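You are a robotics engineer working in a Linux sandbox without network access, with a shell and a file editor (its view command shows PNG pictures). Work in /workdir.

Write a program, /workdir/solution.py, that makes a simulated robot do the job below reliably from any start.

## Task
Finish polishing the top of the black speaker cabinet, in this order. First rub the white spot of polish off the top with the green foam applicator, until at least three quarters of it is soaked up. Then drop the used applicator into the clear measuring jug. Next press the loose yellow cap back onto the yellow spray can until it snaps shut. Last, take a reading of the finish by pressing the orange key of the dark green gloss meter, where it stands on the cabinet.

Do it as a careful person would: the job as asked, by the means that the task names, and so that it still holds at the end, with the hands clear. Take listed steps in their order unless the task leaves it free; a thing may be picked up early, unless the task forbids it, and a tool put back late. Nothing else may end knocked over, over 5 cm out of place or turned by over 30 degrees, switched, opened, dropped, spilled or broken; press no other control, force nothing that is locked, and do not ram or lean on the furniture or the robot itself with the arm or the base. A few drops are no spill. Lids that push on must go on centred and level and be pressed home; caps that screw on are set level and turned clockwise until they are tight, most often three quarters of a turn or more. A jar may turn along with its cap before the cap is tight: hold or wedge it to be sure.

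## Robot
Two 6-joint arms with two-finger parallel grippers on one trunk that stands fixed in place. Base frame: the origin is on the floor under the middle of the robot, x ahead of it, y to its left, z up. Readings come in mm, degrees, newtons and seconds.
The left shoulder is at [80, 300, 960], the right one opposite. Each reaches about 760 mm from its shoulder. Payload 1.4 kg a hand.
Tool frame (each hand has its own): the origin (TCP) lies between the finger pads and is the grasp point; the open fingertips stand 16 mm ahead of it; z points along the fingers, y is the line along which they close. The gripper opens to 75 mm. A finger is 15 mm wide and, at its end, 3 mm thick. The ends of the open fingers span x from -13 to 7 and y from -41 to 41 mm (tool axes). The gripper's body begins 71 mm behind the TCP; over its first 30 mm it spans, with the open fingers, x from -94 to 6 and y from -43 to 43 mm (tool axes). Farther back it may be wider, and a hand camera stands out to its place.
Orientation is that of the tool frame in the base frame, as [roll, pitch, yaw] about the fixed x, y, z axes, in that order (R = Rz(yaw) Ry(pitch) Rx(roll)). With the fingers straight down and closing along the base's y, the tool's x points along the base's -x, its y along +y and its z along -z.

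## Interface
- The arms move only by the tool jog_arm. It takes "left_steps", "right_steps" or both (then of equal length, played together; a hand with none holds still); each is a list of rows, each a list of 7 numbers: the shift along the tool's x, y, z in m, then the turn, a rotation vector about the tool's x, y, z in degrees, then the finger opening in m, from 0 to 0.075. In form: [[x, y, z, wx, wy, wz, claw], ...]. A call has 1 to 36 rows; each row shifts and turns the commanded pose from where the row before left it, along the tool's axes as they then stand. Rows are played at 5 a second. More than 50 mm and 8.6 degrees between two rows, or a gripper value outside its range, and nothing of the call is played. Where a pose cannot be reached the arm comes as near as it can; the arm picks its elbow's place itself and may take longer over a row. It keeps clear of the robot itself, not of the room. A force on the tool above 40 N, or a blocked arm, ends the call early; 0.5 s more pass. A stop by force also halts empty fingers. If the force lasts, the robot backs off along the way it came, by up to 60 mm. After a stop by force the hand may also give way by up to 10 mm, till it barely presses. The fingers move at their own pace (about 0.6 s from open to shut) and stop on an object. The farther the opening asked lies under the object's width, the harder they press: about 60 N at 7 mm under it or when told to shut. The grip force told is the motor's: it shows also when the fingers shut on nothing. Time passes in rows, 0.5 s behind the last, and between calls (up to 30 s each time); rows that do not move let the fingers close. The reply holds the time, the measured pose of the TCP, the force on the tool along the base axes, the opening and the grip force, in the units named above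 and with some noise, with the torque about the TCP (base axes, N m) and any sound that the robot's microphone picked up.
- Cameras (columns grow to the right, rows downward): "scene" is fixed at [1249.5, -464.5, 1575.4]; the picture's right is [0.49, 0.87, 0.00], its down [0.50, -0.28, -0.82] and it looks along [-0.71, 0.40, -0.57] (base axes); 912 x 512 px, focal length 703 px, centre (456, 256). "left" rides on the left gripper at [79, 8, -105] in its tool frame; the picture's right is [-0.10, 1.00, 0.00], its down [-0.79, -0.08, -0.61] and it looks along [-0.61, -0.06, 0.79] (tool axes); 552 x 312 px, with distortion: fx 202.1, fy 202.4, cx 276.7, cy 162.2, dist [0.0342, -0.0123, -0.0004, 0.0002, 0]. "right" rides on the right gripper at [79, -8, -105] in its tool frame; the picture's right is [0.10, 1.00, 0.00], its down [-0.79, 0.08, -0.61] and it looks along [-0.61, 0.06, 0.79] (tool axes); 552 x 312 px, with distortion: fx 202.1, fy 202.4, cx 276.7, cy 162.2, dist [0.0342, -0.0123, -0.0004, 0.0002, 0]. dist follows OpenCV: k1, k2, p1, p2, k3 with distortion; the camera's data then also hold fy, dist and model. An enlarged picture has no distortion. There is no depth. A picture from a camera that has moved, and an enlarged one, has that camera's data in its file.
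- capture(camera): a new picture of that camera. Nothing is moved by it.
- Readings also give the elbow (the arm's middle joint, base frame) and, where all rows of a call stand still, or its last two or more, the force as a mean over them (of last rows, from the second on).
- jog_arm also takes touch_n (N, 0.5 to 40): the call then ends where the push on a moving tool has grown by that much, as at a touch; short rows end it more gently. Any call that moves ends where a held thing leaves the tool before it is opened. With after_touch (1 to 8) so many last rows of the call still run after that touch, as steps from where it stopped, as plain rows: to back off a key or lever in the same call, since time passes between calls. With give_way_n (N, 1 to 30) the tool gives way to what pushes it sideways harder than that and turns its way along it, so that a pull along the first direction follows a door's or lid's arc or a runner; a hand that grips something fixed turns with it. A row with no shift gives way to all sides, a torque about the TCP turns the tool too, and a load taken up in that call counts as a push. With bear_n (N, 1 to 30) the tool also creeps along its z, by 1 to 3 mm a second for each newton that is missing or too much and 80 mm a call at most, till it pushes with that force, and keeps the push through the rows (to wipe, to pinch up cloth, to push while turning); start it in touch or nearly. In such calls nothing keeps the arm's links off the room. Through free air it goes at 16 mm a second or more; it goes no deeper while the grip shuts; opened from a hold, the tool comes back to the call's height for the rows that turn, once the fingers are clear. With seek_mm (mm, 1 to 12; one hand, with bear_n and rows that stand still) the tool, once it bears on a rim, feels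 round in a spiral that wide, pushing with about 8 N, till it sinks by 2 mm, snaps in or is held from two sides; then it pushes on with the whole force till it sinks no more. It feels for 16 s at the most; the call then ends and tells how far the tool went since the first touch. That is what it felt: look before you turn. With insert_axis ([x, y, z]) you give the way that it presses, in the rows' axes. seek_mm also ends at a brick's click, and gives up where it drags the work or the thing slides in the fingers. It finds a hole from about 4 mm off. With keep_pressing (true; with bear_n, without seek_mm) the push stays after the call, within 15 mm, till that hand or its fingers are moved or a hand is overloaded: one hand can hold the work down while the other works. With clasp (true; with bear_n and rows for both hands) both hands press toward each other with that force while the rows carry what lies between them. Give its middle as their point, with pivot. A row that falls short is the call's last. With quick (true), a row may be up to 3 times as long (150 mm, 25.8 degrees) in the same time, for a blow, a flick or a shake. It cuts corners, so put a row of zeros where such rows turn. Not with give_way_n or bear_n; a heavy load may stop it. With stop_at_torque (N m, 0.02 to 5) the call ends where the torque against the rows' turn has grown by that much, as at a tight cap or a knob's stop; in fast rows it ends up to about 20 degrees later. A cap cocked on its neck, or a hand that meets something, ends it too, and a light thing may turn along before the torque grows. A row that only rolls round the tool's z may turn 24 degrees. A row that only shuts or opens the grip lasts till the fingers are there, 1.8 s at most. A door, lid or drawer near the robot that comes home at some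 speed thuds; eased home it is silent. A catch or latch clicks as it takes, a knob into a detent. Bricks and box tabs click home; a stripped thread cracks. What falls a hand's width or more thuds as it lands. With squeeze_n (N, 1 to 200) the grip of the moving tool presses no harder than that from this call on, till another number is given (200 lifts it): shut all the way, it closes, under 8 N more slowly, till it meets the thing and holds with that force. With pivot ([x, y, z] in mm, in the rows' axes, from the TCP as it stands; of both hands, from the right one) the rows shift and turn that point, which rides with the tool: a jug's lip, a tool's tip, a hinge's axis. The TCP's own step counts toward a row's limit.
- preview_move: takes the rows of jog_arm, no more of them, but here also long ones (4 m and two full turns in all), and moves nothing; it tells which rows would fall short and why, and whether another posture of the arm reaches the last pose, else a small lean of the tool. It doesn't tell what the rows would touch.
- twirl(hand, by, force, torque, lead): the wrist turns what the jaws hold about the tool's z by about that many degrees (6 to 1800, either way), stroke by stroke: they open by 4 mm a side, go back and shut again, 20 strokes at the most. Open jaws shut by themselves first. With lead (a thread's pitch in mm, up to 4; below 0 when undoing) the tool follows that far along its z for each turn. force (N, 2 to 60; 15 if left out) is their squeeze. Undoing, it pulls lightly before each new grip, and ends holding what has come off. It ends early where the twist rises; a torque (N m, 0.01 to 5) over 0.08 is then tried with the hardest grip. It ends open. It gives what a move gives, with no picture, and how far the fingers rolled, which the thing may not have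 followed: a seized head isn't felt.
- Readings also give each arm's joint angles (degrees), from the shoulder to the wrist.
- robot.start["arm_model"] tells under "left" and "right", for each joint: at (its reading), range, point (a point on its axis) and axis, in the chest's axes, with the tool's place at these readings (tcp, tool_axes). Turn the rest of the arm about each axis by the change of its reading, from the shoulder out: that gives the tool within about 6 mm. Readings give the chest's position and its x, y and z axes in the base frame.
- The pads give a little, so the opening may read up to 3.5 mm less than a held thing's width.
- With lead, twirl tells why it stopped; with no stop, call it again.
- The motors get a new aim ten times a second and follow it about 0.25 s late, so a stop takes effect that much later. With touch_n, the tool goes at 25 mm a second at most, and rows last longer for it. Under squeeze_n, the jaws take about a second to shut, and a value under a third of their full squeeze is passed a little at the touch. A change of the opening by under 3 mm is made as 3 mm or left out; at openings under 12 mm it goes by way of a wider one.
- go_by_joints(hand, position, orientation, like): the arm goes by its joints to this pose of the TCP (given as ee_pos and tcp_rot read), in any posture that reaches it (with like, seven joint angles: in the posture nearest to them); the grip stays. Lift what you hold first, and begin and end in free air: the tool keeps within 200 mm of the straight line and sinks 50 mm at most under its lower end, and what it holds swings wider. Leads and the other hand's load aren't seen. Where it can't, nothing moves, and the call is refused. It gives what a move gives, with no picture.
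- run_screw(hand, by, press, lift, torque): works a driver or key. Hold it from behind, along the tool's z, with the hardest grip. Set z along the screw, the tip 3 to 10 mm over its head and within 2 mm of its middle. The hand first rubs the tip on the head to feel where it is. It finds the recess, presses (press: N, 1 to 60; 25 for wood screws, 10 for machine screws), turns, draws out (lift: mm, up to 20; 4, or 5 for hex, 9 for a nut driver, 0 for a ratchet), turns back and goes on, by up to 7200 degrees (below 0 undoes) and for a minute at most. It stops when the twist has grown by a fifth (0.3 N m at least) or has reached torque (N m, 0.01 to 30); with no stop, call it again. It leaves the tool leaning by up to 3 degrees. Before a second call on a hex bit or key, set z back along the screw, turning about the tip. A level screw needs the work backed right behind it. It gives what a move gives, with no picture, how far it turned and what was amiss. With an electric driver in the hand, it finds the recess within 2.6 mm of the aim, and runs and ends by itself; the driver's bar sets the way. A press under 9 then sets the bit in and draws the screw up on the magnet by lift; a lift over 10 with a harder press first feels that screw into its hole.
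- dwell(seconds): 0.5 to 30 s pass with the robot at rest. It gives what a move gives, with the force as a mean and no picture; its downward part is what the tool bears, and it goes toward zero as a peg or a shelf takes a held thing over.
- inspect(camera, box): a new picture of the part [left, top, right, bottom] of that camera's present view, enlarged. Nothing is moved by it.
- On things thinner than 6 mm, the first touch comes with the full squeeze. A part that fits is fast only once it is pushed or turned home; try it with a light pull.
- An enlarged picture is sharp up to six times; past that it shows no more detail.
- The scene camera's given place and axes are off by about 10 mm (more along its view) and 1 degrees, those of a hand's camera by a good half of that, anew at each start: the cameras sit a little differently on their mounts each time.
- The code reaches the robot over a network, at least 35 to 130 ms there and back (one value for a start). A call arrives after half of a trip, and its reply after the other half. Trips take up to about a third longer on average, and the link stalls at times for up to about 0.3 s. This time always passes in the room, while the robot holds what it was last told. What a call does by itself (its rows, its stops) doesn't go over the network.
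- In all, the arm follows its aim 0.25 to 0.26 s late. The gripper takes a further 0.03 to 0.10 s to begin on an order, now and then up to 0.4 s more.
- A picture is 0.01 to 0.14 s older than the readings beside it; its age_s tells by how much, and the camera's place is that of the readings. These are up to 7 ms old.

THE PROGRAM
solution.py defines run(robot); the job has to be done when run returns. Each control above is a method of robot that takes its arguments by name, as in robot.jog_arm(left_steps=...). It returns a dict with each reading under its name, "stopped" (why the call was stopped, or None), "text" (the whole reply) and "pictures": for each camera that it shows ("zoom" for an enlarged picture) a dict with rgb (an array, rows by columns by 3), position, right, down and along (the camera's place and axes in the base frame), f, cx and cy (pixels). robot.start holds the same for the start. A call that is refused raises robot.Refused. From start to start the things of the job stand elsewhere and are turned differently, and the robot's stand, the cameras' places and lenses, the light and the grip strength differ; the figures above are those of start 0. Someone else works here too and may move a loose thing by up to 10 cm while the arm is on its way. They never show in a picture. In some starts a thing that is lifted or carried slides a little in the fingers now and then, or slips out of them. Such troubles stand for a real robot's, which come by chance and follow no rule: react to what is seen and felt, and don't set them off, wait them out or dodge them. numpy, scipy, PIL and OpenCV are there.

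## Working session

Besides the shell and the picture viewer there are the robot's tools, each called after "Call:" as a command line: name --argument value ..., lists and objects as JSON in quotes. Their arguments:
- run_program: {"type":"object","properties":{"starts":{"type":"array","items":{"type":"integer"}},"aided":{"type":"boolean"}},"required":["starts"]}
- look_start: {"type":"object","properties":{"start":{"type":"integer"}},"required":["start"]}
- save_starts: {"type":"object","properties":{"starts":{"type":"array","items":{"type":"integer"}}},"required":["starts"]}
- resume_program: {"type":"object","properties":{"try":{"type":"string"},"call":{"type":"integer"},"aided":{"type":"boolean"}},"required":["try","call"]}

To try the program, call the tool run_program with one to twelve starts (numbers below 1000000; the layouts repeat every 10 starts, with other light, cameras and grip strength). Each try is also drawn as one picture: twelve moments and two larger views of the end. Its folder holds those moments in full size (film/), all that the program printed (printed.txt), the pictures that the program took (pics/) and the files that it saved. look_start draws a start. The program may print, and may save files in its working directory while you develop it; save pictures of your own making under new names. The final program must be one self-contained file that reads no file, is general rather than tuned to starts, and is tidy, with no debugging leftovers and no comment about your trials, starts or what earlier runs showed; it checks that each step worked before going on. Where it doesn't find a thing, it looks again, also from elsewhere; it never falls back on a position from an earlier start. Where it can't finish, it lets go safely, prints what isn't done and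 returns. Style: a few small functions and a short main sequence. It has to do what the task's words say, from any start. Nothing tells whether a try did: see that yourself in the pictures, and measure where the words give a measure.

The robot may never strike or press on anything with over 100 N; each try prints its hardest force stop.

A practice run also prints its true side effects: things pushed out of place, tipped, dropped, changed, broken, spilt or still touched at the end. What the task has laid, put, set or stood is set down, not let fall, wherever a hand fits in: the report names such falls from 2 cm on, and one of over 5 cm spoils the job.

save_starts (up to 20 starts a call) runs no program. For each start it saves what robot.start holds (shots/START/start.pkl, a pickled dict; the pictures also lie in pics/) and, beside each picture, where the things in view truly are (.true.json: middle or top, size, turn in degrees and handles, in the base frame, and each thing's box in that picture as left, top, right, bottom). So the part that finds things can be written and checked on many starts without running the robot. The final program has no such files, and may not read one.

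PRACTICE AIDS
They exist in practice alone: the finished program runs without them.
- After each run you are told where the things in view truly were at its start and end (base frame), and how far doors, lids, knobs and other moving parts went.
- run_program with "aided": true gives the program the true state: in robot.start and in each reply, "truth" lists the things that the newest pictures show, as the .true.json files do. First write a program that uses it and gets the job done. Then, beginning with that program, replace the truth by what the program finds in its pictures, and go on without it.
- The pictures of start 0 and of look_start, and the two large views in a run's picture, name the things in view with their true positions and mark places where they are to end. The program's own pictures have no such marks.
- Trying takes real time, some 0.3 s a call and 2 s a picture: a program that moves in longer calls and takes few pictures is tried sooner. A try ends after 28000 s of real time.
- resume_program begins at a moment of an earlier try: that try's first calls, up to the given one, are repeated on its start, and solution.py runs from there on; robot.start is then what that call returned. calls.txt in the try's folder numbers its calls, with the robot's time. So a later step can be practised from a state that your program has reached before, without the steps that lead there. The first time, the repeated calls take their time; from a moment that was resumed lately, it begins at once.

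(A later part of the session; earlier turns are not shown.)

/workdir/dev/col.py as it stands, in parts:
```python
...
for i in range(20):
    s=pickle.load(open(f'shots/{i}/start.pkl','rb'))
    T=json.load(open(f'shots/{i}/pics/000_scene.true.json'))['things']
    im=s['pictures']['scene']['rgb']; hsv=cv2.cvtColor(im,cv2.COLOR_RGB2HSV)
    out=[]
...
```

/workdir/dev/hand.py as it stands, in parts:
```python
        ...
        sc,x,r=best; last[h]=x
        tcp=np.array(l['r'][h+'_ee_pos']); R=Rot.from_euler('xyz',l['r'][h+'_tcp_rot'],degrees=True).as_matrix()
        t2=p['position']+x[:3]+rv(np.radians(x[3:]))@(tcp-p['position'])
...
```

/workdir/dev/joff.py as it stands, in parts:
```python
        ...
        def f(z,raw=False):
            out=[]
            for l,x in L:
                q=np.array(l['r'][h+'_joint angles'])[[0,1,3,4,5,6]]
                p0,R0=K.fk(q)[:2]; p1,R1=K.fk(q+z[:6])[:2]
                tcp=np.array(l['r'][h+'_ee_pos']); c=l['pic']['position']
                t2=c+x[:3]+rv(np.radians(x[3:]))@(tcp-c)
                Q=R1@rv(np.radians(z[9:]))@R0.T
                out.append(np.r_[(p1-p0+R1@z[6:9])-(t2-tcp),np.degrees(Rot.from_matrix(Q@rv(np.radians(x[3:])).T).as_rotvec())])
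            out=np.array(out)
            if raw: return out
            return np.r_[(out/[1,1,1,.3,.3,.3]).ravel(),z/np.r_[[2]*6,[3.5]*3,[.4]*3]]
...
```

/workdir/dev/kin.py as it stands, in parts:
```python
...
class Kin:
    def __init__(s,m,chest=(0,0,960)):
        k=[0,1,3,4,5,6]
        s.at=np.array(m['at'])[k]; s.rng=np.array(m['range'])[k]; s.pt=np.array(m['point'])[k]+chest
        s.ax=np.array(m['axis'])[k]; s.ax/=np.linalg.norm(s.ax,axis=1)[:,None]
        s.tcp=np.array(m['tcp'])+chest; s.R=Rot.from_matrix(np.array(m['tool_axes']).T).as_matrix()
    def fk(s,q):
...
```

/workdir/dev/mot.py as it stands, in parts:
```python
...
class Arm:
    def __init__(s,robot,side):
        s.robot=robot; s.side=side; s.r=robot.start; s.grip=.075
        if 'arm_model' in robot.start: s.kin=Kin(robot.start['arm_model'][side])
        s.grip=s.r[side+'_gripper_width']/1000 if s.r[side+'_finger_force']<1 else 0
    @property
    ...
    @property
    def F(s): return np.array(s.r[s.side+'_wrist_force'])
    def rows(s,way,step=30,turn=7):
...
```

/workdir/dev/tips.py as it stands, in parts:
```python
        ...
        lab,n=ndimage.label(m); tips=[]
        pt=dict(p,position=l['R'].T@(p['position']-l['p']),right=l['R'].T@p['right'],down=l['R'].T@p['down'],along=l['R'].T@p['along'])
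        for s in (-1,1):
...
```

View /workdir/dev/a.png

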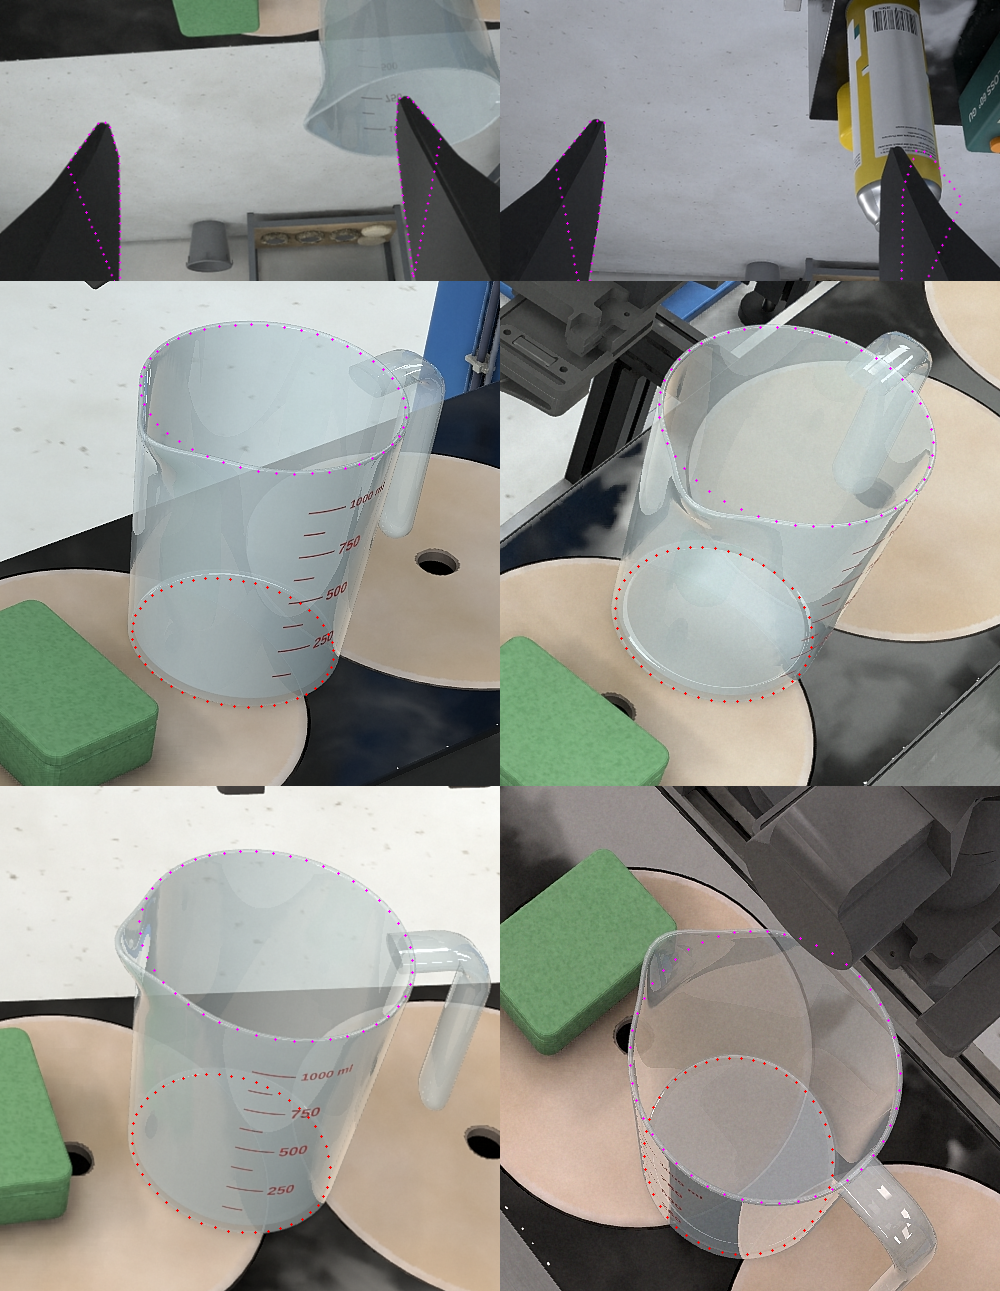

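```bash
mkdir -p /workdir/src && cd /workdir && cat > src/a_core.py <<'E'
"""Wipe the polish off the cabinet, put the applicator in the jug, cap the can, take a gloss reading.

Lengths are in mm, angles in degrees, poses are 4 x 4 matrices. Cameras and arms are not quite where
they are said to be, so their errors are estimated along with the things' places, by fitting the
things' outlines to the pictures.
"""
from functools import cached_property
from itertools import product

import cv2
import numpy as np
from scipy import ndimage
from scipy.spatial import ConvexHull
from scipy.spatial.transform import Rotation


class Failed(Exception):
    """A step cannot be finished."""


# ---------------------------------------------------------------- geometry

def frame(x=0.0, y=0.0, z=0.0, wx=0.0, wy=0.0, wz=0.0):
    """The pose with this shift and this rotation vector."""
    pose = np.eye(4)
    pose[:3, :3] = cv2.Rodrigues(np.radians([wx, wy, wz]))[0]
    pose[:3, 3] = x, y, z
    return pose


def between(a, b):
    """The shift and the rotation vector that lead from pose a to pose b, in a's axes."""
    step = np.linalg.solve(a, b)
    return np.r_[step[:3, 3], Rotation.from_matrix(step[:3, :3]).as_rotvec(degrees=True)]


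def placed(pose, points):
    return np.asarray(points) @ pose[:3, :3].T + pose[:3, 3]


def pointing(place, heading, tilt, roll=0.0):
    """A tool pose whose fingers point down, tilted outward along the heading."""
    return frame(*place, wz=heading) @ frame(wy=180 - tilt) @ frame(wz=roll)


def line(a, b, step, turn):
    """Poses from a (left out) straight to b, at most this step and this turn apart."""
    move = between(a, b)
    count = int(max(np.linalg.norm(move[:3]) / step, np.linalg.norm(move[3:]) / turn)) + 1
    return [a @ frame(*move * (i + 1) / count) for i in range(count)]


def turned(*profile, sides=48):
    """Corners of a round body, from its (radius, height) pairs."""
    angles = np.linspace(0, 2 * np.pi, sides, endpoint=False)
    return np.array([(r * np.cos(a), r * np.sin(a), z) for r, z in profile for a in angles])


def block(length, width, height, corner, edge):
    """Corners of a box with rounded upright corners and bevelled edges."""
    points = turned((corner - edge, 0), (corner, edge), (corner, height - edge), (corner - edge, height), sides=16)
    points = placed(frame(wz=11.25), points)
    return points + np.sign(points) * [length / 2 - corner, width / 2 - corner, 0]


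def box(xs, ys, zs):
    return np.array(list(product(xs, ys, zs)), float)


class Solid:
    """A convex body, for finding what it hides and what comes near it."""

    def __init__(self, corners):
        self.corners = np.asarray(corners, float)
        self.faces = np.unique(ConvexHull(self.corners).equations.round(3), axis=0)

    @cached_property
    def points(self):
        a, b = (self.corners[i] for i in np.triu_indices(len(self.corners)))
        cloud = np.vstack([self.corners] + [a + (b - a) * share for share in (0.25, 0.5, 0.75)])
        return cloud[np.unique(cloud // 14, axis=0, return_index=True)[1]]

    def heights(self, pose, points):
        return (points - pose[:3, 3]) @ (pose[:3, :3] @ self.faces[:, :3].T) + self.faces[:, 3]

    def distance(self, pose, points):
        return self.heights(pose, points).max(axis=-1)

    def hides(self, pose, eye, points, margin):
        start, end = self.heights(pose, eye) - margin, self.heights(pose, points) - margin
        crossing = start / (start - end + 1e-9)
        enter = np.where(start > end, crossing, 0).max(axis=1)
        return enter < np.where(start > end, 1, crossing).min(axis=1).clip(max=1)


# ---------------------------------------------------------------- the things and the hand

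CAP_HEIGHT, CAN_SHOULDER, CAN_HEIGHT, KEY_HEIGHT, JUG_HEIGHT = 52, 162, 195, 69, 146
OPEN = 75
FINGERTIP = np.array([(7, 0.3, 16), (7, 3.2, 16), (-4.4, 0.3, 16), (-30, 0.8, -12), (7, 6.5, -2)])
OUTLINES = {
    "applicator": ("green", block(95, 65, 32, 8, 2)),
    "meter": ("teal", block(120, 46, 62, 6, 3)),
    "key": ("orange", turned((10, 62), (10, KEY_HEIGHT - 1), (9, KEY_HEIGHT))),
    "can": ("yellow", turned((27.3, 4), (27.3, CAN_SHOULDER))),
    "cap": ("yellow", turned((28.2, 0), (28.2, CAP_HEIGHT - 2.5), (26, CAP_HEIGHT))),
    "fingertip a": ("dark", FINGERTIP + [0, OPEN / 2, 0]),
    "fingertip b": ("dark", (FINGERTIP + [0, OPEN / 2, 0]) * [1, -1, 1]),
}
THINGS = ("applicator", "meter", "key", "can", "cap")
SOLIDS = {
    "applicator": Solid(box((-47, 47), (-32, 32), (0, 32))),
    "meter": Solid(box((-60, 60), (-23, 23), (0, 62))),
    "key": Solid(turned((10, 62), (10, KEY_HEIGHT), sides=8)),
    "can": Solid(turned((29, 0), (29, CAN_SHOULDER + 5), (9, CAN_HEIGHT), sides=12)),
    "cap": Solid(turned((29, 0), (29, CAP_HEIGHT), sides=12)),
    "jug": Solid(turned((49, 0), (61, JUG_HEIGHT), sides=16)),
}
FINGER = np.vstack([box((-5, 7), (0, 3), (16,)), box((-48, 7), (0, 15), (-31,)), box((-48, 8), (0, 28), (-55,))])
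FINGERS = [Solid(FINGER), Solid(FINGER * [1, -1, 1])]
CARRIAGE = box((-94, 8), (-10, 29), (-72, -48))
CARRIAGES = [Solid(CARRIAGE), Solid(CARRIAGE * [1, -1, 1])]
HAND_BODY = [Solid(box((-94, 6), (-45, 45), (-90, -65))), Solid(turned((32, -205), (32, -90), sides=8) - [44, 0, 0])]
CAMERA_STALK = Solid(np.vstack([box((68, 101), (-22, 22), (-132, -100)), box((-15,), (-8, 8), (-128, -114))]))
COLOURS = {  # hue from, hue to, least saturation, least brightness as a share of the room's grey
    "green": (92, 146, 0.18, 0.17), "teal": (148, 200, 0.18, 0.12),
    "yellow": (39, 66, 0.35, 0.36), "orange": (16, 38, 0.45, 0.45),
}


def hand_parts(opening):
    """The gripper's solids with their poses in the tool frame."""
    sliding = [(solid, frame(y=sign * opening / 2))
               for pair in (FINGERS, CARRIAGES) for solid, sign in zip(pair, (1, -1))]
    return sliding + [(solid, frame()) for solid in HAND_BODY]


def outline(name, corners, pixels, eye, count=80):
    """Points on a convex thing's outline, in its own axes, and the outward normals in the picture."""
    def around(index):
        hull = index[cv2.convexHull(pixels[index].astype(np.float32), returnPoints=False).ravel()]
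        ahead = np.roll(hull, -1)
        edge = pixels[ahead] - pixels[hull]
        length = np.linalg.norm(edge, axis=1) + 1e-9
        ends = np.cumsum(length)
        at = (np.arange(count) + 0.5) / count * ends[-1]
        i = np.searchsorted(ends, at)
        back = ((ends[i] - at) / length[i])[:, None]
        return corners[hull[i]] * back + corners[ahead[i]] * (1 - back), edge[i, ::-1] * [1, -1] / length[i, None]

    points, normals = around(np.arange(len(corners)))
    if name != "can":
        return points, normals
    low = points[:, 2] < CAN_SHOULDER - 1  # the dome hides the far side of the label's upper edge
    rim, rim_normals = around(np.flatnonzero(corners[:, 2] == CAN_SHOULDER))
    near = (rim[:, :2] @ eye[:2] > 0.35 * 27 * np.linalg.norm(eye[:2])) & (np.arange(count) % 2 == 0)
    return np.vstack([points[low], rim[near]]), np.vstack([normals[low], -rim_normals[near]])


# ---------------------------------------------------------------- pictures

def room_grey(rgb):
    """The colour that the room's light grey has in a camera."""
    pixels = rgb.reshape(-1, 3).astype(np.float32)
    bright = pixels.max(axis=1)
    grey = (bright - pixels.min(axis=1) < 0.16 * bright) & (bright > np.percentile(bright, 60)) & (bright < 250)
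    return np.median(pixels[grey], axis=0)


def camera_pose(picture):
    pose = frame(*picture["position"])
    pose[:3, :3] = Rotation.from_matrix(np.column_stack([picture[k] for k in ("right", "down", "along")])).as_matrix()
    return pose


class View:
    """An undistorted picture, scaled so that the room's grey is 1."""

    def __init__(self, camera, picture, grey):
        self.camera = camera
        self.f, self.centre = picture["f"], np.array([picture["cx"], picture["cy"]])
        self.size = np.array(picture["rgb"].shape[1::-1])
        self.rgb = cv2.GaussianBlur(picture["rgb"].astype(np.float32), (0, 0), 0.7) / grey
        hue, saturation, value = cv2.split(cv2.cvtColor(self.rgb, cv2.COLOR_RGB2HSV))
        self.masks = {name: (hue >= low) & (hue <= high) & (saturation > pale) & (value > dim)
                      for name, (low, high, pale, dim) in COLOURS.items()}
        self.masks["dark"] = (value < 0.5) & (saturation < 0.3)

    def project(self, eye, points):
        local = (points - eye[:3, 3]) @ eye[:3, :3]
        return local[..., :2] / np.maximum(local[..., 2:], 1) * self.f + self.centre

    def holds(self, pixels, border=3):
        return ((pixels > border) & (pixels < self.size - border)).all(axis=-1)

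    def at(self, image, pixels):
        """The image's values at these pixels, blended between neighbours."""
        flat = (pixels - 0.5).astype(np.float32).reshape(-1, pixels.shape[-2], 2)
        values = cv2.remap(image.astype(np.float32), flat, None, cv2.INTER_LINEAR, borderMode=cv2.BORDER_REPLICATE)
        return values.reshape(pixels.shape[:-1] + image.shape[2:])

    def edges(self, colour, pixels, normals, reach):
        """How far along each normal the colour ends, in pixels; nan where it doesn't within reach."""
        steps = np.arange(-int(reach.max()) - 5, int(reach.max()) + 6)
        rays = pixels[:, None] + normals[:, None] * steps[:, None]
        drop = ndimage.correlate1d(self.at(self.masks[colour], rays), np.array([1, 1, 1, 0, -1, -1, -1]) / 3)
        drop[abs(steps) > reach[:, None]] = 0
        best = np.argmax(drop - 0.25 * abs(steps) / reach[:, None], axis=1)
        change = np.gradient(self.at(self.rgb, rays), axis=1)
        weight = (change ** 2).sum(axis=2) * (abs(steps - steps[best, None]) <= 2) + 1e-12
        return np.where(drop[np.arange(len(best)), best] > 0.6, weight @ steps / weight.sum(axis=1), np.nan)


# ---------------------------------------------------------------- the estimate

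STANDING, NUDGED, IN_HAND = (40, 40, 0.3, 0.2, 0.2, 20), (5, 5, 0.3, 0.2, 0.2, 4), (4, 4, 4, 5, 5, 5)
SPREADS = {
    "scene camera": (8, 8, 12, 0.8, 0.8, 0.8), "top": (0.01, 0.01, 25, 0.01, 0.01, 0.01),
    **{side + part: spread for side in ("left", "right") for part, spread in (
        ("", (3, 3, 4, 0.5, 0.5, 0.5)), (" joints", (1, 1.8, 1.8, 2, 2, 2.2)), (" camera", (3, 3, 6, 0.4, 0.4, 0.4)))},
    **{name: STANDING for name in THINGS + ("jug",)},
}
ROW = {name: i for i, name in enumerate(SPREADS)}


class World:
    """A tree of poses. Each has a parent, a nominal pose in it and an estimated error of six numbers."""

    def __init__(self, robot):
        self.robot = robot
        self.errors = np.zeros((len(SPREADS), 6))
        self.covariance = np.diag(np.square(np.ravel(list(SPREADS.values()))))
        self.start = robot.start["pictures"]
        self.grey = {camera: room_grey(picture["rgb"]) for camera, picture in self.start.items()}
        self.nodes = {"scene camera": (None, camera_pose(self.start["scene"])), "top": (None, frame(z=750))}
        self.arms = {side: Arm(self, side) for side in ("left", "right")}
        self.note(robot.start)
        for side in self.arms:
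            self.nodes[side + " camera"] = side, np.linalg.solve(self.nodes[side][1], camera_pose(self.start[side]))

    def note(self, reply):
        """Take in the arms' readings. The farther an arm went, the less its last correction counts."""
        for side, arm in self.arms.items():
            arm.read(reply)
            if side in self.nodes:
                move = between(self.nodes[side][1], arm.reading)
                way = np.linalg.norm(move[:3]) + 4 * np.linalg.norm(move[3:])
                self.loosen(side, np.sqrt(way / 200) * np.array([1.5, 1.5, 1.5, 0.35, 0.35, 0.35]))
            self.nodes[side] = None, arm.reading

    def loosen(self, name, spread):
        rows = np.arange(6) + 6 * ROW[name]
        self.covariance[rows, rows] += np.square(spread)

    def put(self, name, pose, parent, spread):
        """Start a thing's estimate afresh, at this pose on the top or in a hand."""
        self.nodes[name] = parent, np.linalg.solve(self.pose(parent), pose)
        rows = np.arange(6) + 6 * ROW[name]
        self.errors[ROW[name]] = self.covariance[rows] = self.covariance[:, rows] = 0
        self.loosen(name, spread)

    def pose(self, name, errors=None):
        errors = self.errors if errors is None else errors
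        parent, nominal = self.nodes[name]
        if name in self.arms:
            return nominal @ frame(*errors[ROW[name]] + self.arms[name].jacobian @ errors[ROW[name + " joints"]])
        pose = nominal @ frame(*errors[ROW[name]])
        return pose if parent is None else self.pose(parent, errors) @ pose

    def place(self, name):
        return self.pose(name)[:3, 3]

    @property
    def top(self):
        return self.place("top")[2]

    def view(self, camera, points=None, margin=15):
        """A new picture, enlarged on these points if there are any."""
        whole = View(camera, self.start[camera], self.grey[camera])
        low, high = np.zeros(2), whole.size
        if points is not None:
            eye = self.pose(camera + " camera")
            pixels = whole.project(eye, points).clip(0, whole.size)
            half = (np.ptp(pixels, axis=0) / 2 + margin * whole.f / np.linalg.norm(points.mean(axis=0) - eye[:3, 3]))
            half = whole.size * np.clip((half / whole.size).max(), 0.1, 0.5)
            middle = np.clip((pixels.min(axis=0) + pixels.max(axis=0)) / 2, half, whole.size - half)
            low, high = middle - half, middle + half
        reply = self.robot.inspect(camera=camera, box=[int(round(v)) for v in (*low, *high)])
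        return View(camera, reply["pictures"]["zoom"], self.grey[camera])

    def corners(self, *names):
        return np.vstack([placed(self.pose(name), SOLIDS[name].corners) for name in names if name in self.nodes])

    def hidden(self, camera, points, but=()):
        """Which points a hand or another thing hides from the camera."""
        eye = self.place(camera + " camera")
        hidden = np.zeros(len(points), bool)
        for side, arm in self.arms.items():
            for solid, pose in hand_parts(arm.opening):
                hidden |= solid.hides(self.pose(side) @ pose, eye, points, 1.5 if side == camera else 4)
        for name, solid in SOLIDS.items():
            if name in self.nodes and name not in but and name not in ("jug", "key"):
                hidden |= solid.hides(self.pose(name), eye, points, -1.5)
        return hidden

    def marks(self, view, name, pose):
        """The points of a thing's outline that the view should show, their normals, and their share of all."""
        eye, corners = self.pose(view.camera + " camera"), OUTLINES[name][1]
        if ((placed(pose, corners) - eye[:3, 3]) @ eye[:3, 2]).min() < 15:
            return corners[:0], corners[:0, :2], 0
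        points, normals = outline(name, corners, view.project(eye, placed(pose, corners)),
                                  np.linalg.solve(pose, eye)[:3, 3])
        shown = view.holds(view.project(eye, placed(pose, points)))
        if name in THINGS:
            shown &= ~self.hidden(view.camera, placed(pose, points), but=(name,))
        return points[shown], normals[shown], shown.mean()

    def fit(self, views, names):
        """Update the estimate from the outlines of these things, closing in on them step by step."""
        prior, stiffness = self.errors.ravel().copy(), np.linalg.inv(self.covariance)
        for narrowing in (1, 0.6, 0.35, 0.2, 0.1, 0):
            found = [self.compare(view, name, narrowing) for view in views for name in names]
            slopes, gaps, noise, tolerance = (np.concatenate(part) for part in zip(*found))
            step = np.zeros(prior.size)
            for _ in range(6):
                weighted = slopes.T / (12 * noise ** 2) / (1 + ((gaps - slopes @ step) / tolerance) ** 2)
                step = np.linalg.solve(stiffness + weighted @ slopes,
                                       weighted @ gaps - stiffness @ (self.errors.ravel() - prior))
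            self.errors += step.reshape(-1, 6)
        self.covariance = np.linalg.inv(stiffness + weighted @ slopes)

    def compare(self, view, name, narrowing):
        """The gaps between an outline and the picture's edges, and how they change with the errors."""
        node, camera = name if name in THINGS else view.camera, view.camera + " camera"
        points, normals, share = self.marks(view, name, self.pose(node))
        slopes = np.zeros((len(points), self.errors.size))
        if share < 0.1:
            return slopes[:0], np.zeros(0), np.zeros(0), np.zeros(0)

        def pixels(errors):
            return view.project(self.pose(camera, errors), placed(self.pose(node, errors), points))

        now = pixels(self.errors)
        for row, column in product(self.chain(node) | self.chain(camera), range(6)):
            errors = self.errors.copy()
            errors[row, column] += 0.01
            slopes[:, 6 * row + column] = ((pixels(errors) - now) * normals).sum(axis=1) / 0.01
        scale = view.f / np.linalg.norm(placed(self.pose(node), points) - self.place(camera), axis=1)
        noise = 0.3 + 0.25 * scale
        spread = np.sqrt(((slopes @ self.covariance) * slopes).sum(axis=1))
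        reach = np.maximum(np.minimum(2.5 * spread, 25 * scale + 10) * narrowing, 2 + scale)
        gaps = view.edges(OUTLINES[name][0], now, normals, reach)
        met = ~np.isnan(gaps)
        return slopes[met], gaps[met], noise[met], np.maximum(reach / 3, 1.5 * noise)[met]

    def chain(self, name):
        """The rows of the errors that a pose depends on."""
        if name is None:
            return set()
        return {ROW[name], ROW.get(name + " joints", ROW[name])} | self.chain(self.nodes[name][0])

    def support(self, view, name):
        """The share of a thing's outline that should show in the view, and the share that is found there."""
        pose = self.pose(name if name in THINGS else view.camera)
        points, normals, share = self.marks(view, name, pose)
        if share < 0.1:
            return 0, 0
        eye, points = self.pose(view.camera + " camera"), placed(pose, points)
        reach = 1.5 + 1.5 * view.f / np.linalg.norm(points - eye[:3, 3], axis=1)
        gaps = view.edges(OUTLINES[name][0], view.project(eye, points), normals, reach)
        return share, share * np.mean(~np.isnan(gaps))

    def search(self, view, name):
        """The best match for a thing standing anywhere on the top: the share of its outline found, and its pose."""
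        colour, corners = OUTLINES[name]
        eye, mask = self.pose(view.camera + " camera"), view.masks[colour]
        rows, columns = np.nonzero(cv2.erode(mask.astype(np.uint8), np.ones((3, 3))))
        rays = np.c_[(np.c_[columns, rows] - view.centre) / view.f, np.ones(len(rows))] @ eye[:3, :3].T
        depth = (self.top + corners[:, 2].mean() - eye[2, 3]) / np.minimum(rays[:, 2], -1e-3)
        feet = eye[:2, 3] + rays[:, :2] * depth[:, None]
        cells, counts = np.unique(feet[(feet[:, 0] > 150) & (np.hypot(*feet.T) < 1000)] // 48, axis=0, return_counts=True)
        shifts = box(np.arange(-24, 24, 3), np.arange(-24, 24, 3), (0,))
        others = [self.place(other) for other in THINGS if other in self.nodes and self.nodes[other][0] == "top"
                  and not {name, other} & {"key"} and other != name]
        best = 0, None
        for cell, yaw in product(cells[np.argsort(-counts)[:14]], range(-90, 90, 6 if colour in ("green", "teal") else 180)):
            pose = frame(*(cell + 0.5) * 48, self.top, wz=yaw)
            points, normals = outline(name, corners, view.project(eye, placed(pose, corners)),
                                      np.linalg.solve(pose, eye)[:3, 3], 40)
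            pixels = view.project(eye, placed(pose, points) + shifts[:, None])
            band = normals * (1 + 2.5 * view.f / np.linalg.norm(pose[:3, 3] - eye[:3, 3]))
            inner, outer = (np.rint(pixels + sign * band - 0.5).clip(0, view.size - 1).astype(int) for sign in (-1, 1))
            score = (mask[inner[..., 1], inner[..., 0]] & ~mask[outer[..., 1], outer[..., 0]] & view.holds(pixels)).mean(axis=1)
            for other in others:
                score[np.linalg.norm(pose[:3, 3] + shifts - other, axis=1) < 45] = 0
            if score.max() > best[0]:
                best = score.max(), frame(*shifts[score.argmax()]) @ pose
        return best


# ---------------------------------------------------------------- the arms

class Arm:
    def __init__(self, world, side):
        self.world, self.side = world, side
        model, moving = world.robot.start["arm_model"][side], [0, 1, 3, 4, 5, 6]
        chest = np.array(world.robot.start["chest position"])
        self.home, self.limits, axes, pivots = (np.array(model[k])[moving] for k in ("at", "range", "axis", "point"))
        self.axes, self.pivots = axes / np.linalg.norm(axes, axis=1, keepdims=True), pivots + chest
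        self.tool = frame(*model["tcp"] + chest)
        self.tool[:3, :3] = Rotation.from_matrix(np.transpose(model["tool_axes"])).as_matrix()
        self.grip = OPEN

    def read(self, reply):
        self.reading = frame(*reply[self.side + "_ee_pos"])
        self.reading[:3, :3] = Rotation.from_euler("xyz", reply[self.side + "_tcp_rot"], degrees=True).as_matrix()
        self.joints = np.delete(reply[self.side + "_joint angles"], 2)
        self.opening, self.force = reply[self.side + "_gripper_width"], np.array(reply[self.side + "_wrist_force"])
        self.jacobian = self.forward(self.joints)[1]

    @property
    def pose(self):
        return self.world.pose(self.side)

    def forward(self, joints):
        """The tool's pose, its change with each joint in its own axes, and the joints' places."""
        link, axes, pivots = np.eye(4), [], []
        for axis, pivot, angle in zip(self.axes, self.pivots, joints - self.home):
            axes.append(link[:3, :3] @ axis)
            pivots.append(placed(link, pivot))
            turn = frame(*pivot, *axis * angle)
            turn[:3, 3] -= turn[:3, :3] @ pivot
            link = link @ turn
        tool, axes, pivots = link @ self.tool, np.array(axes), np.array(pivots)
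        swing = np.radians(np.cross(axes, tool[:3, 3] - pivots))
        return tool, np.hstack([swing @ tool[:3, :3], axes @ tool[:3, :3]]).T, pivots

    def solve(self, goal, joints):
        """The joint angles that reach the goal with some reserve, and the joints' places; else None."""
        weights = np.array([1, 1, 1, 4, 4, 4])
        low, high = self.limits[:, 0] + [4, 4, 24, 4, 4, 4], self.limits[:, 1] - 4
        for _ in range(12):
            tool, jacobian, pivots = self.forward(joints)
            miss, jacobian = between(tool, goal) * weights, jacobian * weights[:, None]
            if np.linalg.norm(miss) < 1.5:
                return joints, pivots
            step = np.linalg.solve(jacobian.T @ jacobian + 0.03 * np.eye(6), jacobian.T @ miss)
            joints = np.clip(joints + step / max(1, abs(step).max() / 30), low, high)
        return None

    def as_read(self, goal):
        """What the readings will say when the tool truly is at the goal."""
        joints, _ = self.solve(goal, self.joints) or (self.joints, None)
        errors = self.world.errors
        error = errors[ROW[self.side]] + self.forward(joints)[1] @ errors[ROW[self.side + " joints"]]
        return goal @ np.linalg.inv(frame(*error))

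    def room(self, way, touching=(), opening=None, enough=-np.inf):
        """The least distance between arm and things along these poses; very low where one is out of reach."""
        world, joints, least = self.world, self.joints, 30
        parts = hand_parts(self.opening if opening is None else opening) + [(CAMERA_STALK, frame())]
        parts += [(SOLIDS[name], np.linalg.solve(self.pose, world.pose(name))) for name in SOLIDS
                  if name in world.nodes and world.nodes[name][0] == self.side]
        hand = np.vstack([placed(pose, solid.points) for solid, pose in parts])
        things = [(SOLIDS[name], world.pose(name)) for name in SOLIDS
                  if name in world.nodes and name not in touching and world.nodes[name][0] != self.side]
        for pose in way[:1] + [pose for a, b in zip(way, way[1:]) for pose in line(a, b, 18, 8)]:
            solution = self.solve(pose, joints)
            if solution is None:
                return -100
            joints, pivots = solution
            points, links = placed(pose, hand), np.linspace(pivots[2], pivots[3], 7)
            least = min([least] + [solid.distance(at, points).min() for solid, at in things]
                        + [solid.distance(at, links).min() - 45 for solid, at in things])
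            if "top" not in touching:
                least = min(least, points[:, 2].min() - world.top)
            if least <= enough:
                break
        return least

    def play(self, poses, **options):
        """Run through these poses, given as read; says why the arm was stopped, if it was."""
        rows = [[*(step[:3] / 1000).tolist(), *step[3:].tolist(), self.grip / 1000]
                for step in map(between, [self.reading] + poses, poses)]
        for first in range(0, len(rows), 36):
            self.reply = self.world.robot.jog_arm(**{self.side + "_steps": rows[first:first + 36]}, **options)
            self.world.note(self.reply)
            if self.reply["stopped"]:
                break
        return self.reply["stopped"]

    def move(self, goal, step=20, **options):
        """Go straight to the goal."""
        return self.play(line(self.reading, self.as_read(goal), step, 6), **options)

    def settle(self, goal, within=1.0):
        """Go to the goal and work off what friction leaves of the way."""
        for _ in range(6):
            if self.move(goal, 10) or np.linalg.norm(between(self.pose, goal) * [1, 1, 1, 0.7, 0.7, 0.7]) < within:
                break

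    def set_grip(self, opening, **options):
        self.grip = opening
        self.play([self.reading] * 2, **options)

    def travel(self, goal):
        """Go to the goal by a way that keeps clear of everything."""
        def lifted(pose, up, back):
            inward = self.pivots[0, :2] - pose[:2, 3]
            return frame(*inward / np.linalg.norm(inward) * back, up) @ pose

        start = self.pose
        lifts = [(0, 0), (40, 0), (80, 0), (80, 50), (140, 0), (140, 70), (200, 50), (200, 130), (260, 130)]
        ways = [[start] + [lifted(start, *a)] * any(a) + [lifted(goal, *b)] * any(b) + [goal] for a, b in product(lifts, lifts)]
        ways.sort(key=lambda way: sum(np.linalg.norm(a[:3, 3] - b[:3, 3]) for a, b in zip(way, way[1:])))
        wanted = min(22, self.room([start]) - 1, self.room([goal]) - 1)
        best, most = None, min(3, wanted - 3)
        for way in ways:
            room = self.room([line(start, way[1], 6, 3)[0]] + way[1:], enough=most)
            if room > most:
                best, most = way, room
            if best and most >= wanted:
                break
        if best is None:
            raise Failed(f"the {self.side} arm finds no clear way")
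        for pose in best[1:]:
            if self.move(pose):
                raise Failed(f"the {self.side} arm ran into something")
E
cat > dev/t_scene.py <<'E'
import sys,pickle,json,time; sys.path.insert(0,'/workdir/src')
from a_core import *
np.set_printoptions(precision=1,suppress=True,linewidth=200)
class R: pass
NM=dict(applicator='foam',meter='gloss',key='key',can='can',cap='lid')
for i in range(20):
    r=R(); r.start=pickle.load(open(f'shots/{i}/start.pkl','rb')); T=json.load(open(f'shots/{i}/pics/000_scene.true.json'))['things']
    w=World(r); v=View('scene',r.start['pictures']['scene'],w.grey['scene']); t0=time.time(); out=[]
    for n in THINGS:
        s,p=w.search(v,n); out.append(round(s,2))
        if p is not None: w.put(n,p,'top',STANDING)
    t1=time.time(); w.fit([v],[n for n in THINGS if n in w.nodes]); t2=time.time()
    print(i,np.round(out,2).tolist(),'top',round(w.top),' '.join(f"{n[:3]} {w.place(n)[:2]-[t for t in T if NM[n] in t['name']][0]['centre'][:2]} {w.support(v,n)[1]:.2f}" for n in THINGS),round(t1-t0,1),round(t2-t1,1))
E
python3 dev/t_scene.py
```

```text
0 [1.0, 0.98, 1.0, 0.5, 1.0] top 740 app [-2.7 23.1] 1.00 met [-10.   22.2] 0.94 key [-12.2  22.5] 1.00 can [-14.8  15.2] 0.54 cap [-12.5  19.8] 1.00 1.1 0.3
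1 [1.0, 1.0, 1.0, 0.6, 0.4] top 744 app [-6.4 -2.8] 1.00 met [-3.8 -2.9] 1.00 key [-4.5 -1.3] 1.00 can [133.1 -26.9] 0.59 cap [-152.7   10.7] 0.42 0.9 0.2
2 [1.0, 0.9, 1.0, 0.72, 0.6] top 740 app [ 0.6 -2.1] 1.00 met [ 4.  -2.7] 0.93 key [ 2.  -3.6] 1.00 can [ 4.7 -3.4] 0.60 cap [ 5.9 -1.7] 0.60 0.6 0.2
3 [1.0, 0.98, 1.0, 0.62, 1.0] top 740 app [14.4 -0. ] 1.00 met [12.6 -1.1] 0.97 key [11.9  0. ] 1.00 can [11.7 -1.9] 0.66 cap [11.7 -2.5] 1.00 1.0 0.3
4 [0.9, 0.82, 1.0, 0.46, 0.5] top 749 app [ 5.5 -4.6] 0.90 met [10.2 -5.5] 0.80 key [ 9.4 -7.2] 1.00 can [112.5 -24.1] 0.48 cap [-108.   -39.9] 0.59 1.1 0.3
5 [1.0, 0.9, 1.0, 0.46, 0.42] top 758 app [14.8 12. ] 0.95 met [17.1 12. ] 0.88 key [16.1 10. ] 1.00 can [115.4  10.3] 0.47 cap [-119.9  -26.5] 0.40 0.9 0.3
6 [0.7, 0.8, 1.0, 0.46, 0.42] top 746 app [-27.   -9.7] 0.68 met [-32.3  -9.1] 0.78 key [-32.9 -13. ] 1.00 can [106.   16.4] 0.46 cap [-201.9 -102.7] 0.50 0.7 0.2
7 [1.0, 1.0, 1.0, 0.63, 0.48] top 749 app [-17.9  -2.7] 1.00 met [-17.8  -2.6] 0.84 key [-18.1  -1.3] 1.00 can [104.  -41.1] 0.62 cap [-139.6   35. ] 0.47 0.6 0.2
8 [0.98, 0.72, 1.0, 0.76, 1.0] top 758 app [-19.1  -9.6] 1.00 met [-26.9 -13.9] 0.74 key [-28.3 -16.8] 1.00 can [-33.6 -18.8] 0.73 cap [-28.9 -17.7] 1.00 0.7 0.2
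9 [1.0, 0.88, 1.0, 0.44, 0.42] top 760 app [  9.2 -10.8] 1.00 met [12.6 -9.9] 0.82 key [ 10.9 -10.9] 1.00 can [155.  -36.3] 0.42 cap [-196.4  -45.8] 0.44 0.6 0.2
10 [1.0, 0.9, 1.0, 0.87, 0.7] top 754 app [-8.7 -1.3] 1.00 met [-13.4  -1.8] 0.89 key [-13.8  -1.7] 1.00 can [-14.6  -2.5] 0.83 cap [-14.7  -4.4] 0.68 0.6 0.2
11 [1.0, 1.0, 1.0, 0.54, 0.92] top 745 app [ 7.6 -2. ] 1.00 met [ 5.9 -2. ] 0.99 key [4.7 0.1] 1.00 can [ 0.7 -3.7] 0.59 cap [ 5.3 -2.7] 0.89 0.6 0.2
12 [1.0, 1.0, 1.0, 0.54, 0.57] top 749 app [  1.7 -20. ] 1.00 met [  0.3 -19.2] 1.00 key [ -0.7 -17.9] 1.00 can [  0.6 -19.5] 0.62 cap [  1.  -20.1] 0.54 0.5 0.2
13 [1.0, 0.95, 1.0, 0.49, 0.4] top 761 app [-5.  -9.9] 1.00 met [ -7.3 -10.7] 1.00 key [ -8. -12.] 1.00 can [133.7 -46.9] 0.52 cap [-173.4   12.7] 0.39 0.6 0.2
14 [1.0, 0.95, 1.0, 0.74, 0.75] top 751 app [4.3 9.9] 1.00 met [6.8 9.7] 0.88 key [4.  9.3] 1.00 can [5.8 9.2] 0.72 cap [-156.   16.] 0.00 0.5 0.1
15 [1.0, 0.78, 1.0, 0.48, 0.52] top 745 app [ 10.  -10.7] 1.00 met [ 18.2 -10.6] 0.79 key [ 14.2 -11. ] 1.00 can [ 20.  -16.6] 0.52 cap [19.3 -9.5] 0.50 0.7 0.3
16 [1.0, 0.75, 1.0, 0.45, 1.0] top 749 app [17.9 -7.6] 1.00 met [15.8 -8.5] 0.74 key [ 12.3 -11.6] 1.00 can [ 9.7 -7.1] 0.40 cap [15.  -9.1] 1.00 1.2 0.3
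17 [1.0, 0.95, 1.0, 0.63, 0.57] top 751 app [-2.8  2.8] 1.00 met [-1.5  2.1] 1.00 key [-2.9  2.8] 1.00 can [-0.8  1.1] 0.64 cap [-0.1  1.9] 0.55 0.8 0.2
18 [1.0, 1.0, 1.0, 0.72, 1.0] top 759 app [-14.9   6.1] 1.00 met [-9.9  4.8] 1.00 key [-10.2   6.7] 1.00 can [-7.7  2.3] 0.85 cap [-7.5  4.8] 0.94 0.8 0.2
19 [1.0, 1.0, 1.0, 0.49, 0.5] top 754 app [25.4 12. ] 1.00 met [22.2 11.5] 0.99 key [20.1 11.8] 1.00 can [20.3 12.7] 0.55 cap [21.4 10.7] 0.47 0.6 0.2
```

```bash
cd /workdir && python3 - <<'E'
s=open('src/a_core.py').read()
old=s[s.index("    low = points[:, 2] < CAN_SHOULDER - 1"):s.index("# ---------------------------------------------------------------- pictures")]
new='''    # Only the label's two ends are yellow all round, and the dome hides the far side of its upper edge.
    middle = (points[:, 2] > 20) & (points[:, 2] < CAN_SHOULDER - 15) & (np.arange(count) % 3 > 0)
    kept = ~middle & (points[:, 2] < CAN_SHOULDER - 1)
    rim, rim_normals = around(np.flatnonzero(corners[:, 2] == CAN_SHOULDER))
    near = rim[:, :2] @ eye[:2] > 9 * np.linalg.norm(eye[:2])
    return np.vstack([points[kept], rim[near]]), np.vstack([normals[kept], -rim_normals[near]])


'''
s=s.replace(old,new)
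s=s.replace('"yellow": (39, 66, 0.35, 0.36)','"yellow": (39, 66, 0.35, 0.31)')
s=s.replace('''            if score.max() > best[0]:
''','''            if score.max() > best[0]:
                score[self.hidden(view.camera, placed(pose, corners.mean(axis=0)) + shifts, but=(name,))] = 0
            if score.max() > best[0]:
''')
open('src/a_core.py','w').write(s)
E
python3 dev/t_scene.py
```

```text
0 [1.0, 0.98, 1.0, 0.69, 1.0] top 747 app [-5.6 27. ] 1.00 met [-11.   25.3] 0.93 key [-12.8  25.3] 1.00 can [-11.9  25.1] 0.69 cap [-12.6  23.1] 1.00 0.7 0.2
1 [1.0, 1.0, 1.0, 0.64, 1.0] top 745 app [-9.8  3.1] 1.00 met [-6.6  1.3] 1.00 key [-7.1  2.8] 1.00 can [-5.1 -0.2] 0.68 cap [-4.7  1.1] 1.00 0.8 0.2
2 [1.0, 0.9, 1.0, 0.75, 0.6] top 744 app [-1.6 -3.2] 1.00 met [ 1.7 -3.3] 0.93 key [ 0.1 -4.1] 1.00 can [ 3.3 -3.6] 0.71 cap [ 3.7 -1.9] 0.60 0.6 0.2
3 [1.0, 0.98, 1.0, 0.73, 1.0] top 740 app [12.6 -0.8] 1.00 met [10.5 -1.7] 0.97 key [10.  -0.6] 1.00 can [ 9.6 -1.7] 0.75 cap [ 9.5 -3.3] 1.00 0.7 0.2
4 [0.9, 0.82, 1.0, 0.62, 0.82] top 748 app [ 4.6 -7.2] 0.90 met [ 9.1 -9.3] 0.80 key [  8.4 -11. ] 1.00 can [ 10.6 -10.3] 0.56 cap [11.7 -8.4] 0.90 0.6 0.2
5 [1.0, 0.9, 1.0, 0.49, 0.9] top 757 app [13.7  9.8] 0.95 met [15.7  8.6] 0.86 key [14.8  6.5] 1.00 can [17.4  7.1] 0.49 cap [17.1  9. ] 0.90 0.6 0.2
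6 [0.7, 0.8, 1.0, 0.59, 1.0] top 746 app [-24.8 -12.9] 0.68 met [-30.4 -13.7] 0.78 key [-31.2 -17.8] 1.00 can [-34.7 -13.2] 0.49 cap [-33.5 -14.1] 1.00 0.6 0.2
7 [1.0, 1.0, 1.0, 0.77, 1.0] top 749 app [-16.6   4.2] 1.00 met [-15.7   2.2] 0.97 key [-16.2   3.4] 1.00 can [-15.    0.8] 0.78 cap [-14.9   1.1] 1.00 0.6 0.2
8 [0.98, 0.72, 1.0, 0.81, 1.0] top 760 app [-18.5  -8.6] 1.00 met [-26.1 -12. ] 0.72 key [-27.3 -14.6] 1.00 can [-31.4 -15.1] 0.77 cap [-28. -15.] 1.00 0.8 0.2
9 [1.0, 0.88, 1.0, 0.33, 0.42] top 760 app [  9.6 -11.2] 1.00 met [ 12.7 -10.4] 0.82 key [ 11.  -11.5] 1.00 can [155.2 -37. ] 0.35 cap [-196.7  -46.6] 0.45 0.6 0.2
10 [1.0, 0.9, 1.0, 0.79, 0.7] top 756 app [-9.8  0.3] 1.00 met [-14.3  -0.5] 0.89 key [-14.6  -0.6] 1.00 can [-15.2  -1.3] 0.81 cap [-15.5  -3.3] 0.68 0.8 0.2
11 [1.0, 1.0, 1.0, 0.7, 0.92] top 748 app [ 3.  -0.1] 1.00 met [ 1.3 -0.6] 0.99 key [0.5 1.2] 1.00 can [ 0.7 -0.4] 0.70 cap [ 0.6 -1.7] 0.89 1.1 0.2
12 [1.0, 1.0, 1.0, 0.68, 0.57] top 751 app [ -0.3 -18.3] 1.00 met [ -1.4 -17.8] 1.00 key [ -2.3 -16.6] 1.00 can [ -1.  -17.8] 0.75 cap [ -0.4 -18.6] 0.54 0.6 0.2
13 [1.0, 0.95, 1.0, 0.63, 1.0] top 760 app [ -4.3 -10.8] 1.00 met [ -6.8 -11.9] 1.00 key [ -7.6 -13.3] 1.00 can [ -7.6 -11.6] 0.60 cap [ -6.9 -13.4] 1.00 0.6 0.2
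14 [1.0, 0.95, 1.0, 0.75, 0.5] top 754 app [ 3.2 10. ] 1.00 met [ 6.  10.2] 0.88 key [3.2 9.7] 1.00 can [5.6 9.8] 0.73 cap [ 6.1 10.9] 0.49 0.9 0.2
15 [1.0, 0.78, 1.0, 0.65, 0.52] top 753 app [  6.2 -10. ] 1.00 met [15.5 -8.7] 0.79 key [12. -9.] 1.00 can [17.6 -9.3] 0.62 cap [17.2 -6.6] 0.50 1.2 0.2
16 [1.0, 0.75, 1.0, 0.63, 1.0] top 751 app [17.4 -6.9] 1.00 met [15.5 -7.3] 0.74 key [ 12.4 -10.2] 1.00 can [13.9 -7.4] 0.61 cap [15.1 -7.3] 1.00 0.7 0.2
17 [1.0, 0.95, 1.0, 0.85, 0.57] top 754 app [-4.2  3.4] 1.00 met [-2.8  2.8] 1.00 key [-3.9  3.4] 1.00 can [-1.7  2. ] 0.80 cap [-1.2  2.6] 0.55 0.7 0.2
18 [1.0, 1.0, 1.0, 0.82, 1.0] top 760 app [-17.6   7.9] 1.00 met [-12.7   6.1] 1.00 key [-12.7   7.8] 1.00 can [-10.3   3.7] 0.88 cap [-10.4   5.7] 0.93 0.7 0.2
19 [1.0, 1.0, 1.0, 0.71, 0.5] top 759 app [20.6 11.8] 1.00 met [17.6 11.7] 0.99 key [15.9 12. ] 1.00 can [17.1 12.9] 0.69 cap [17.1 11.1] 0.47 0.7 0.2
```

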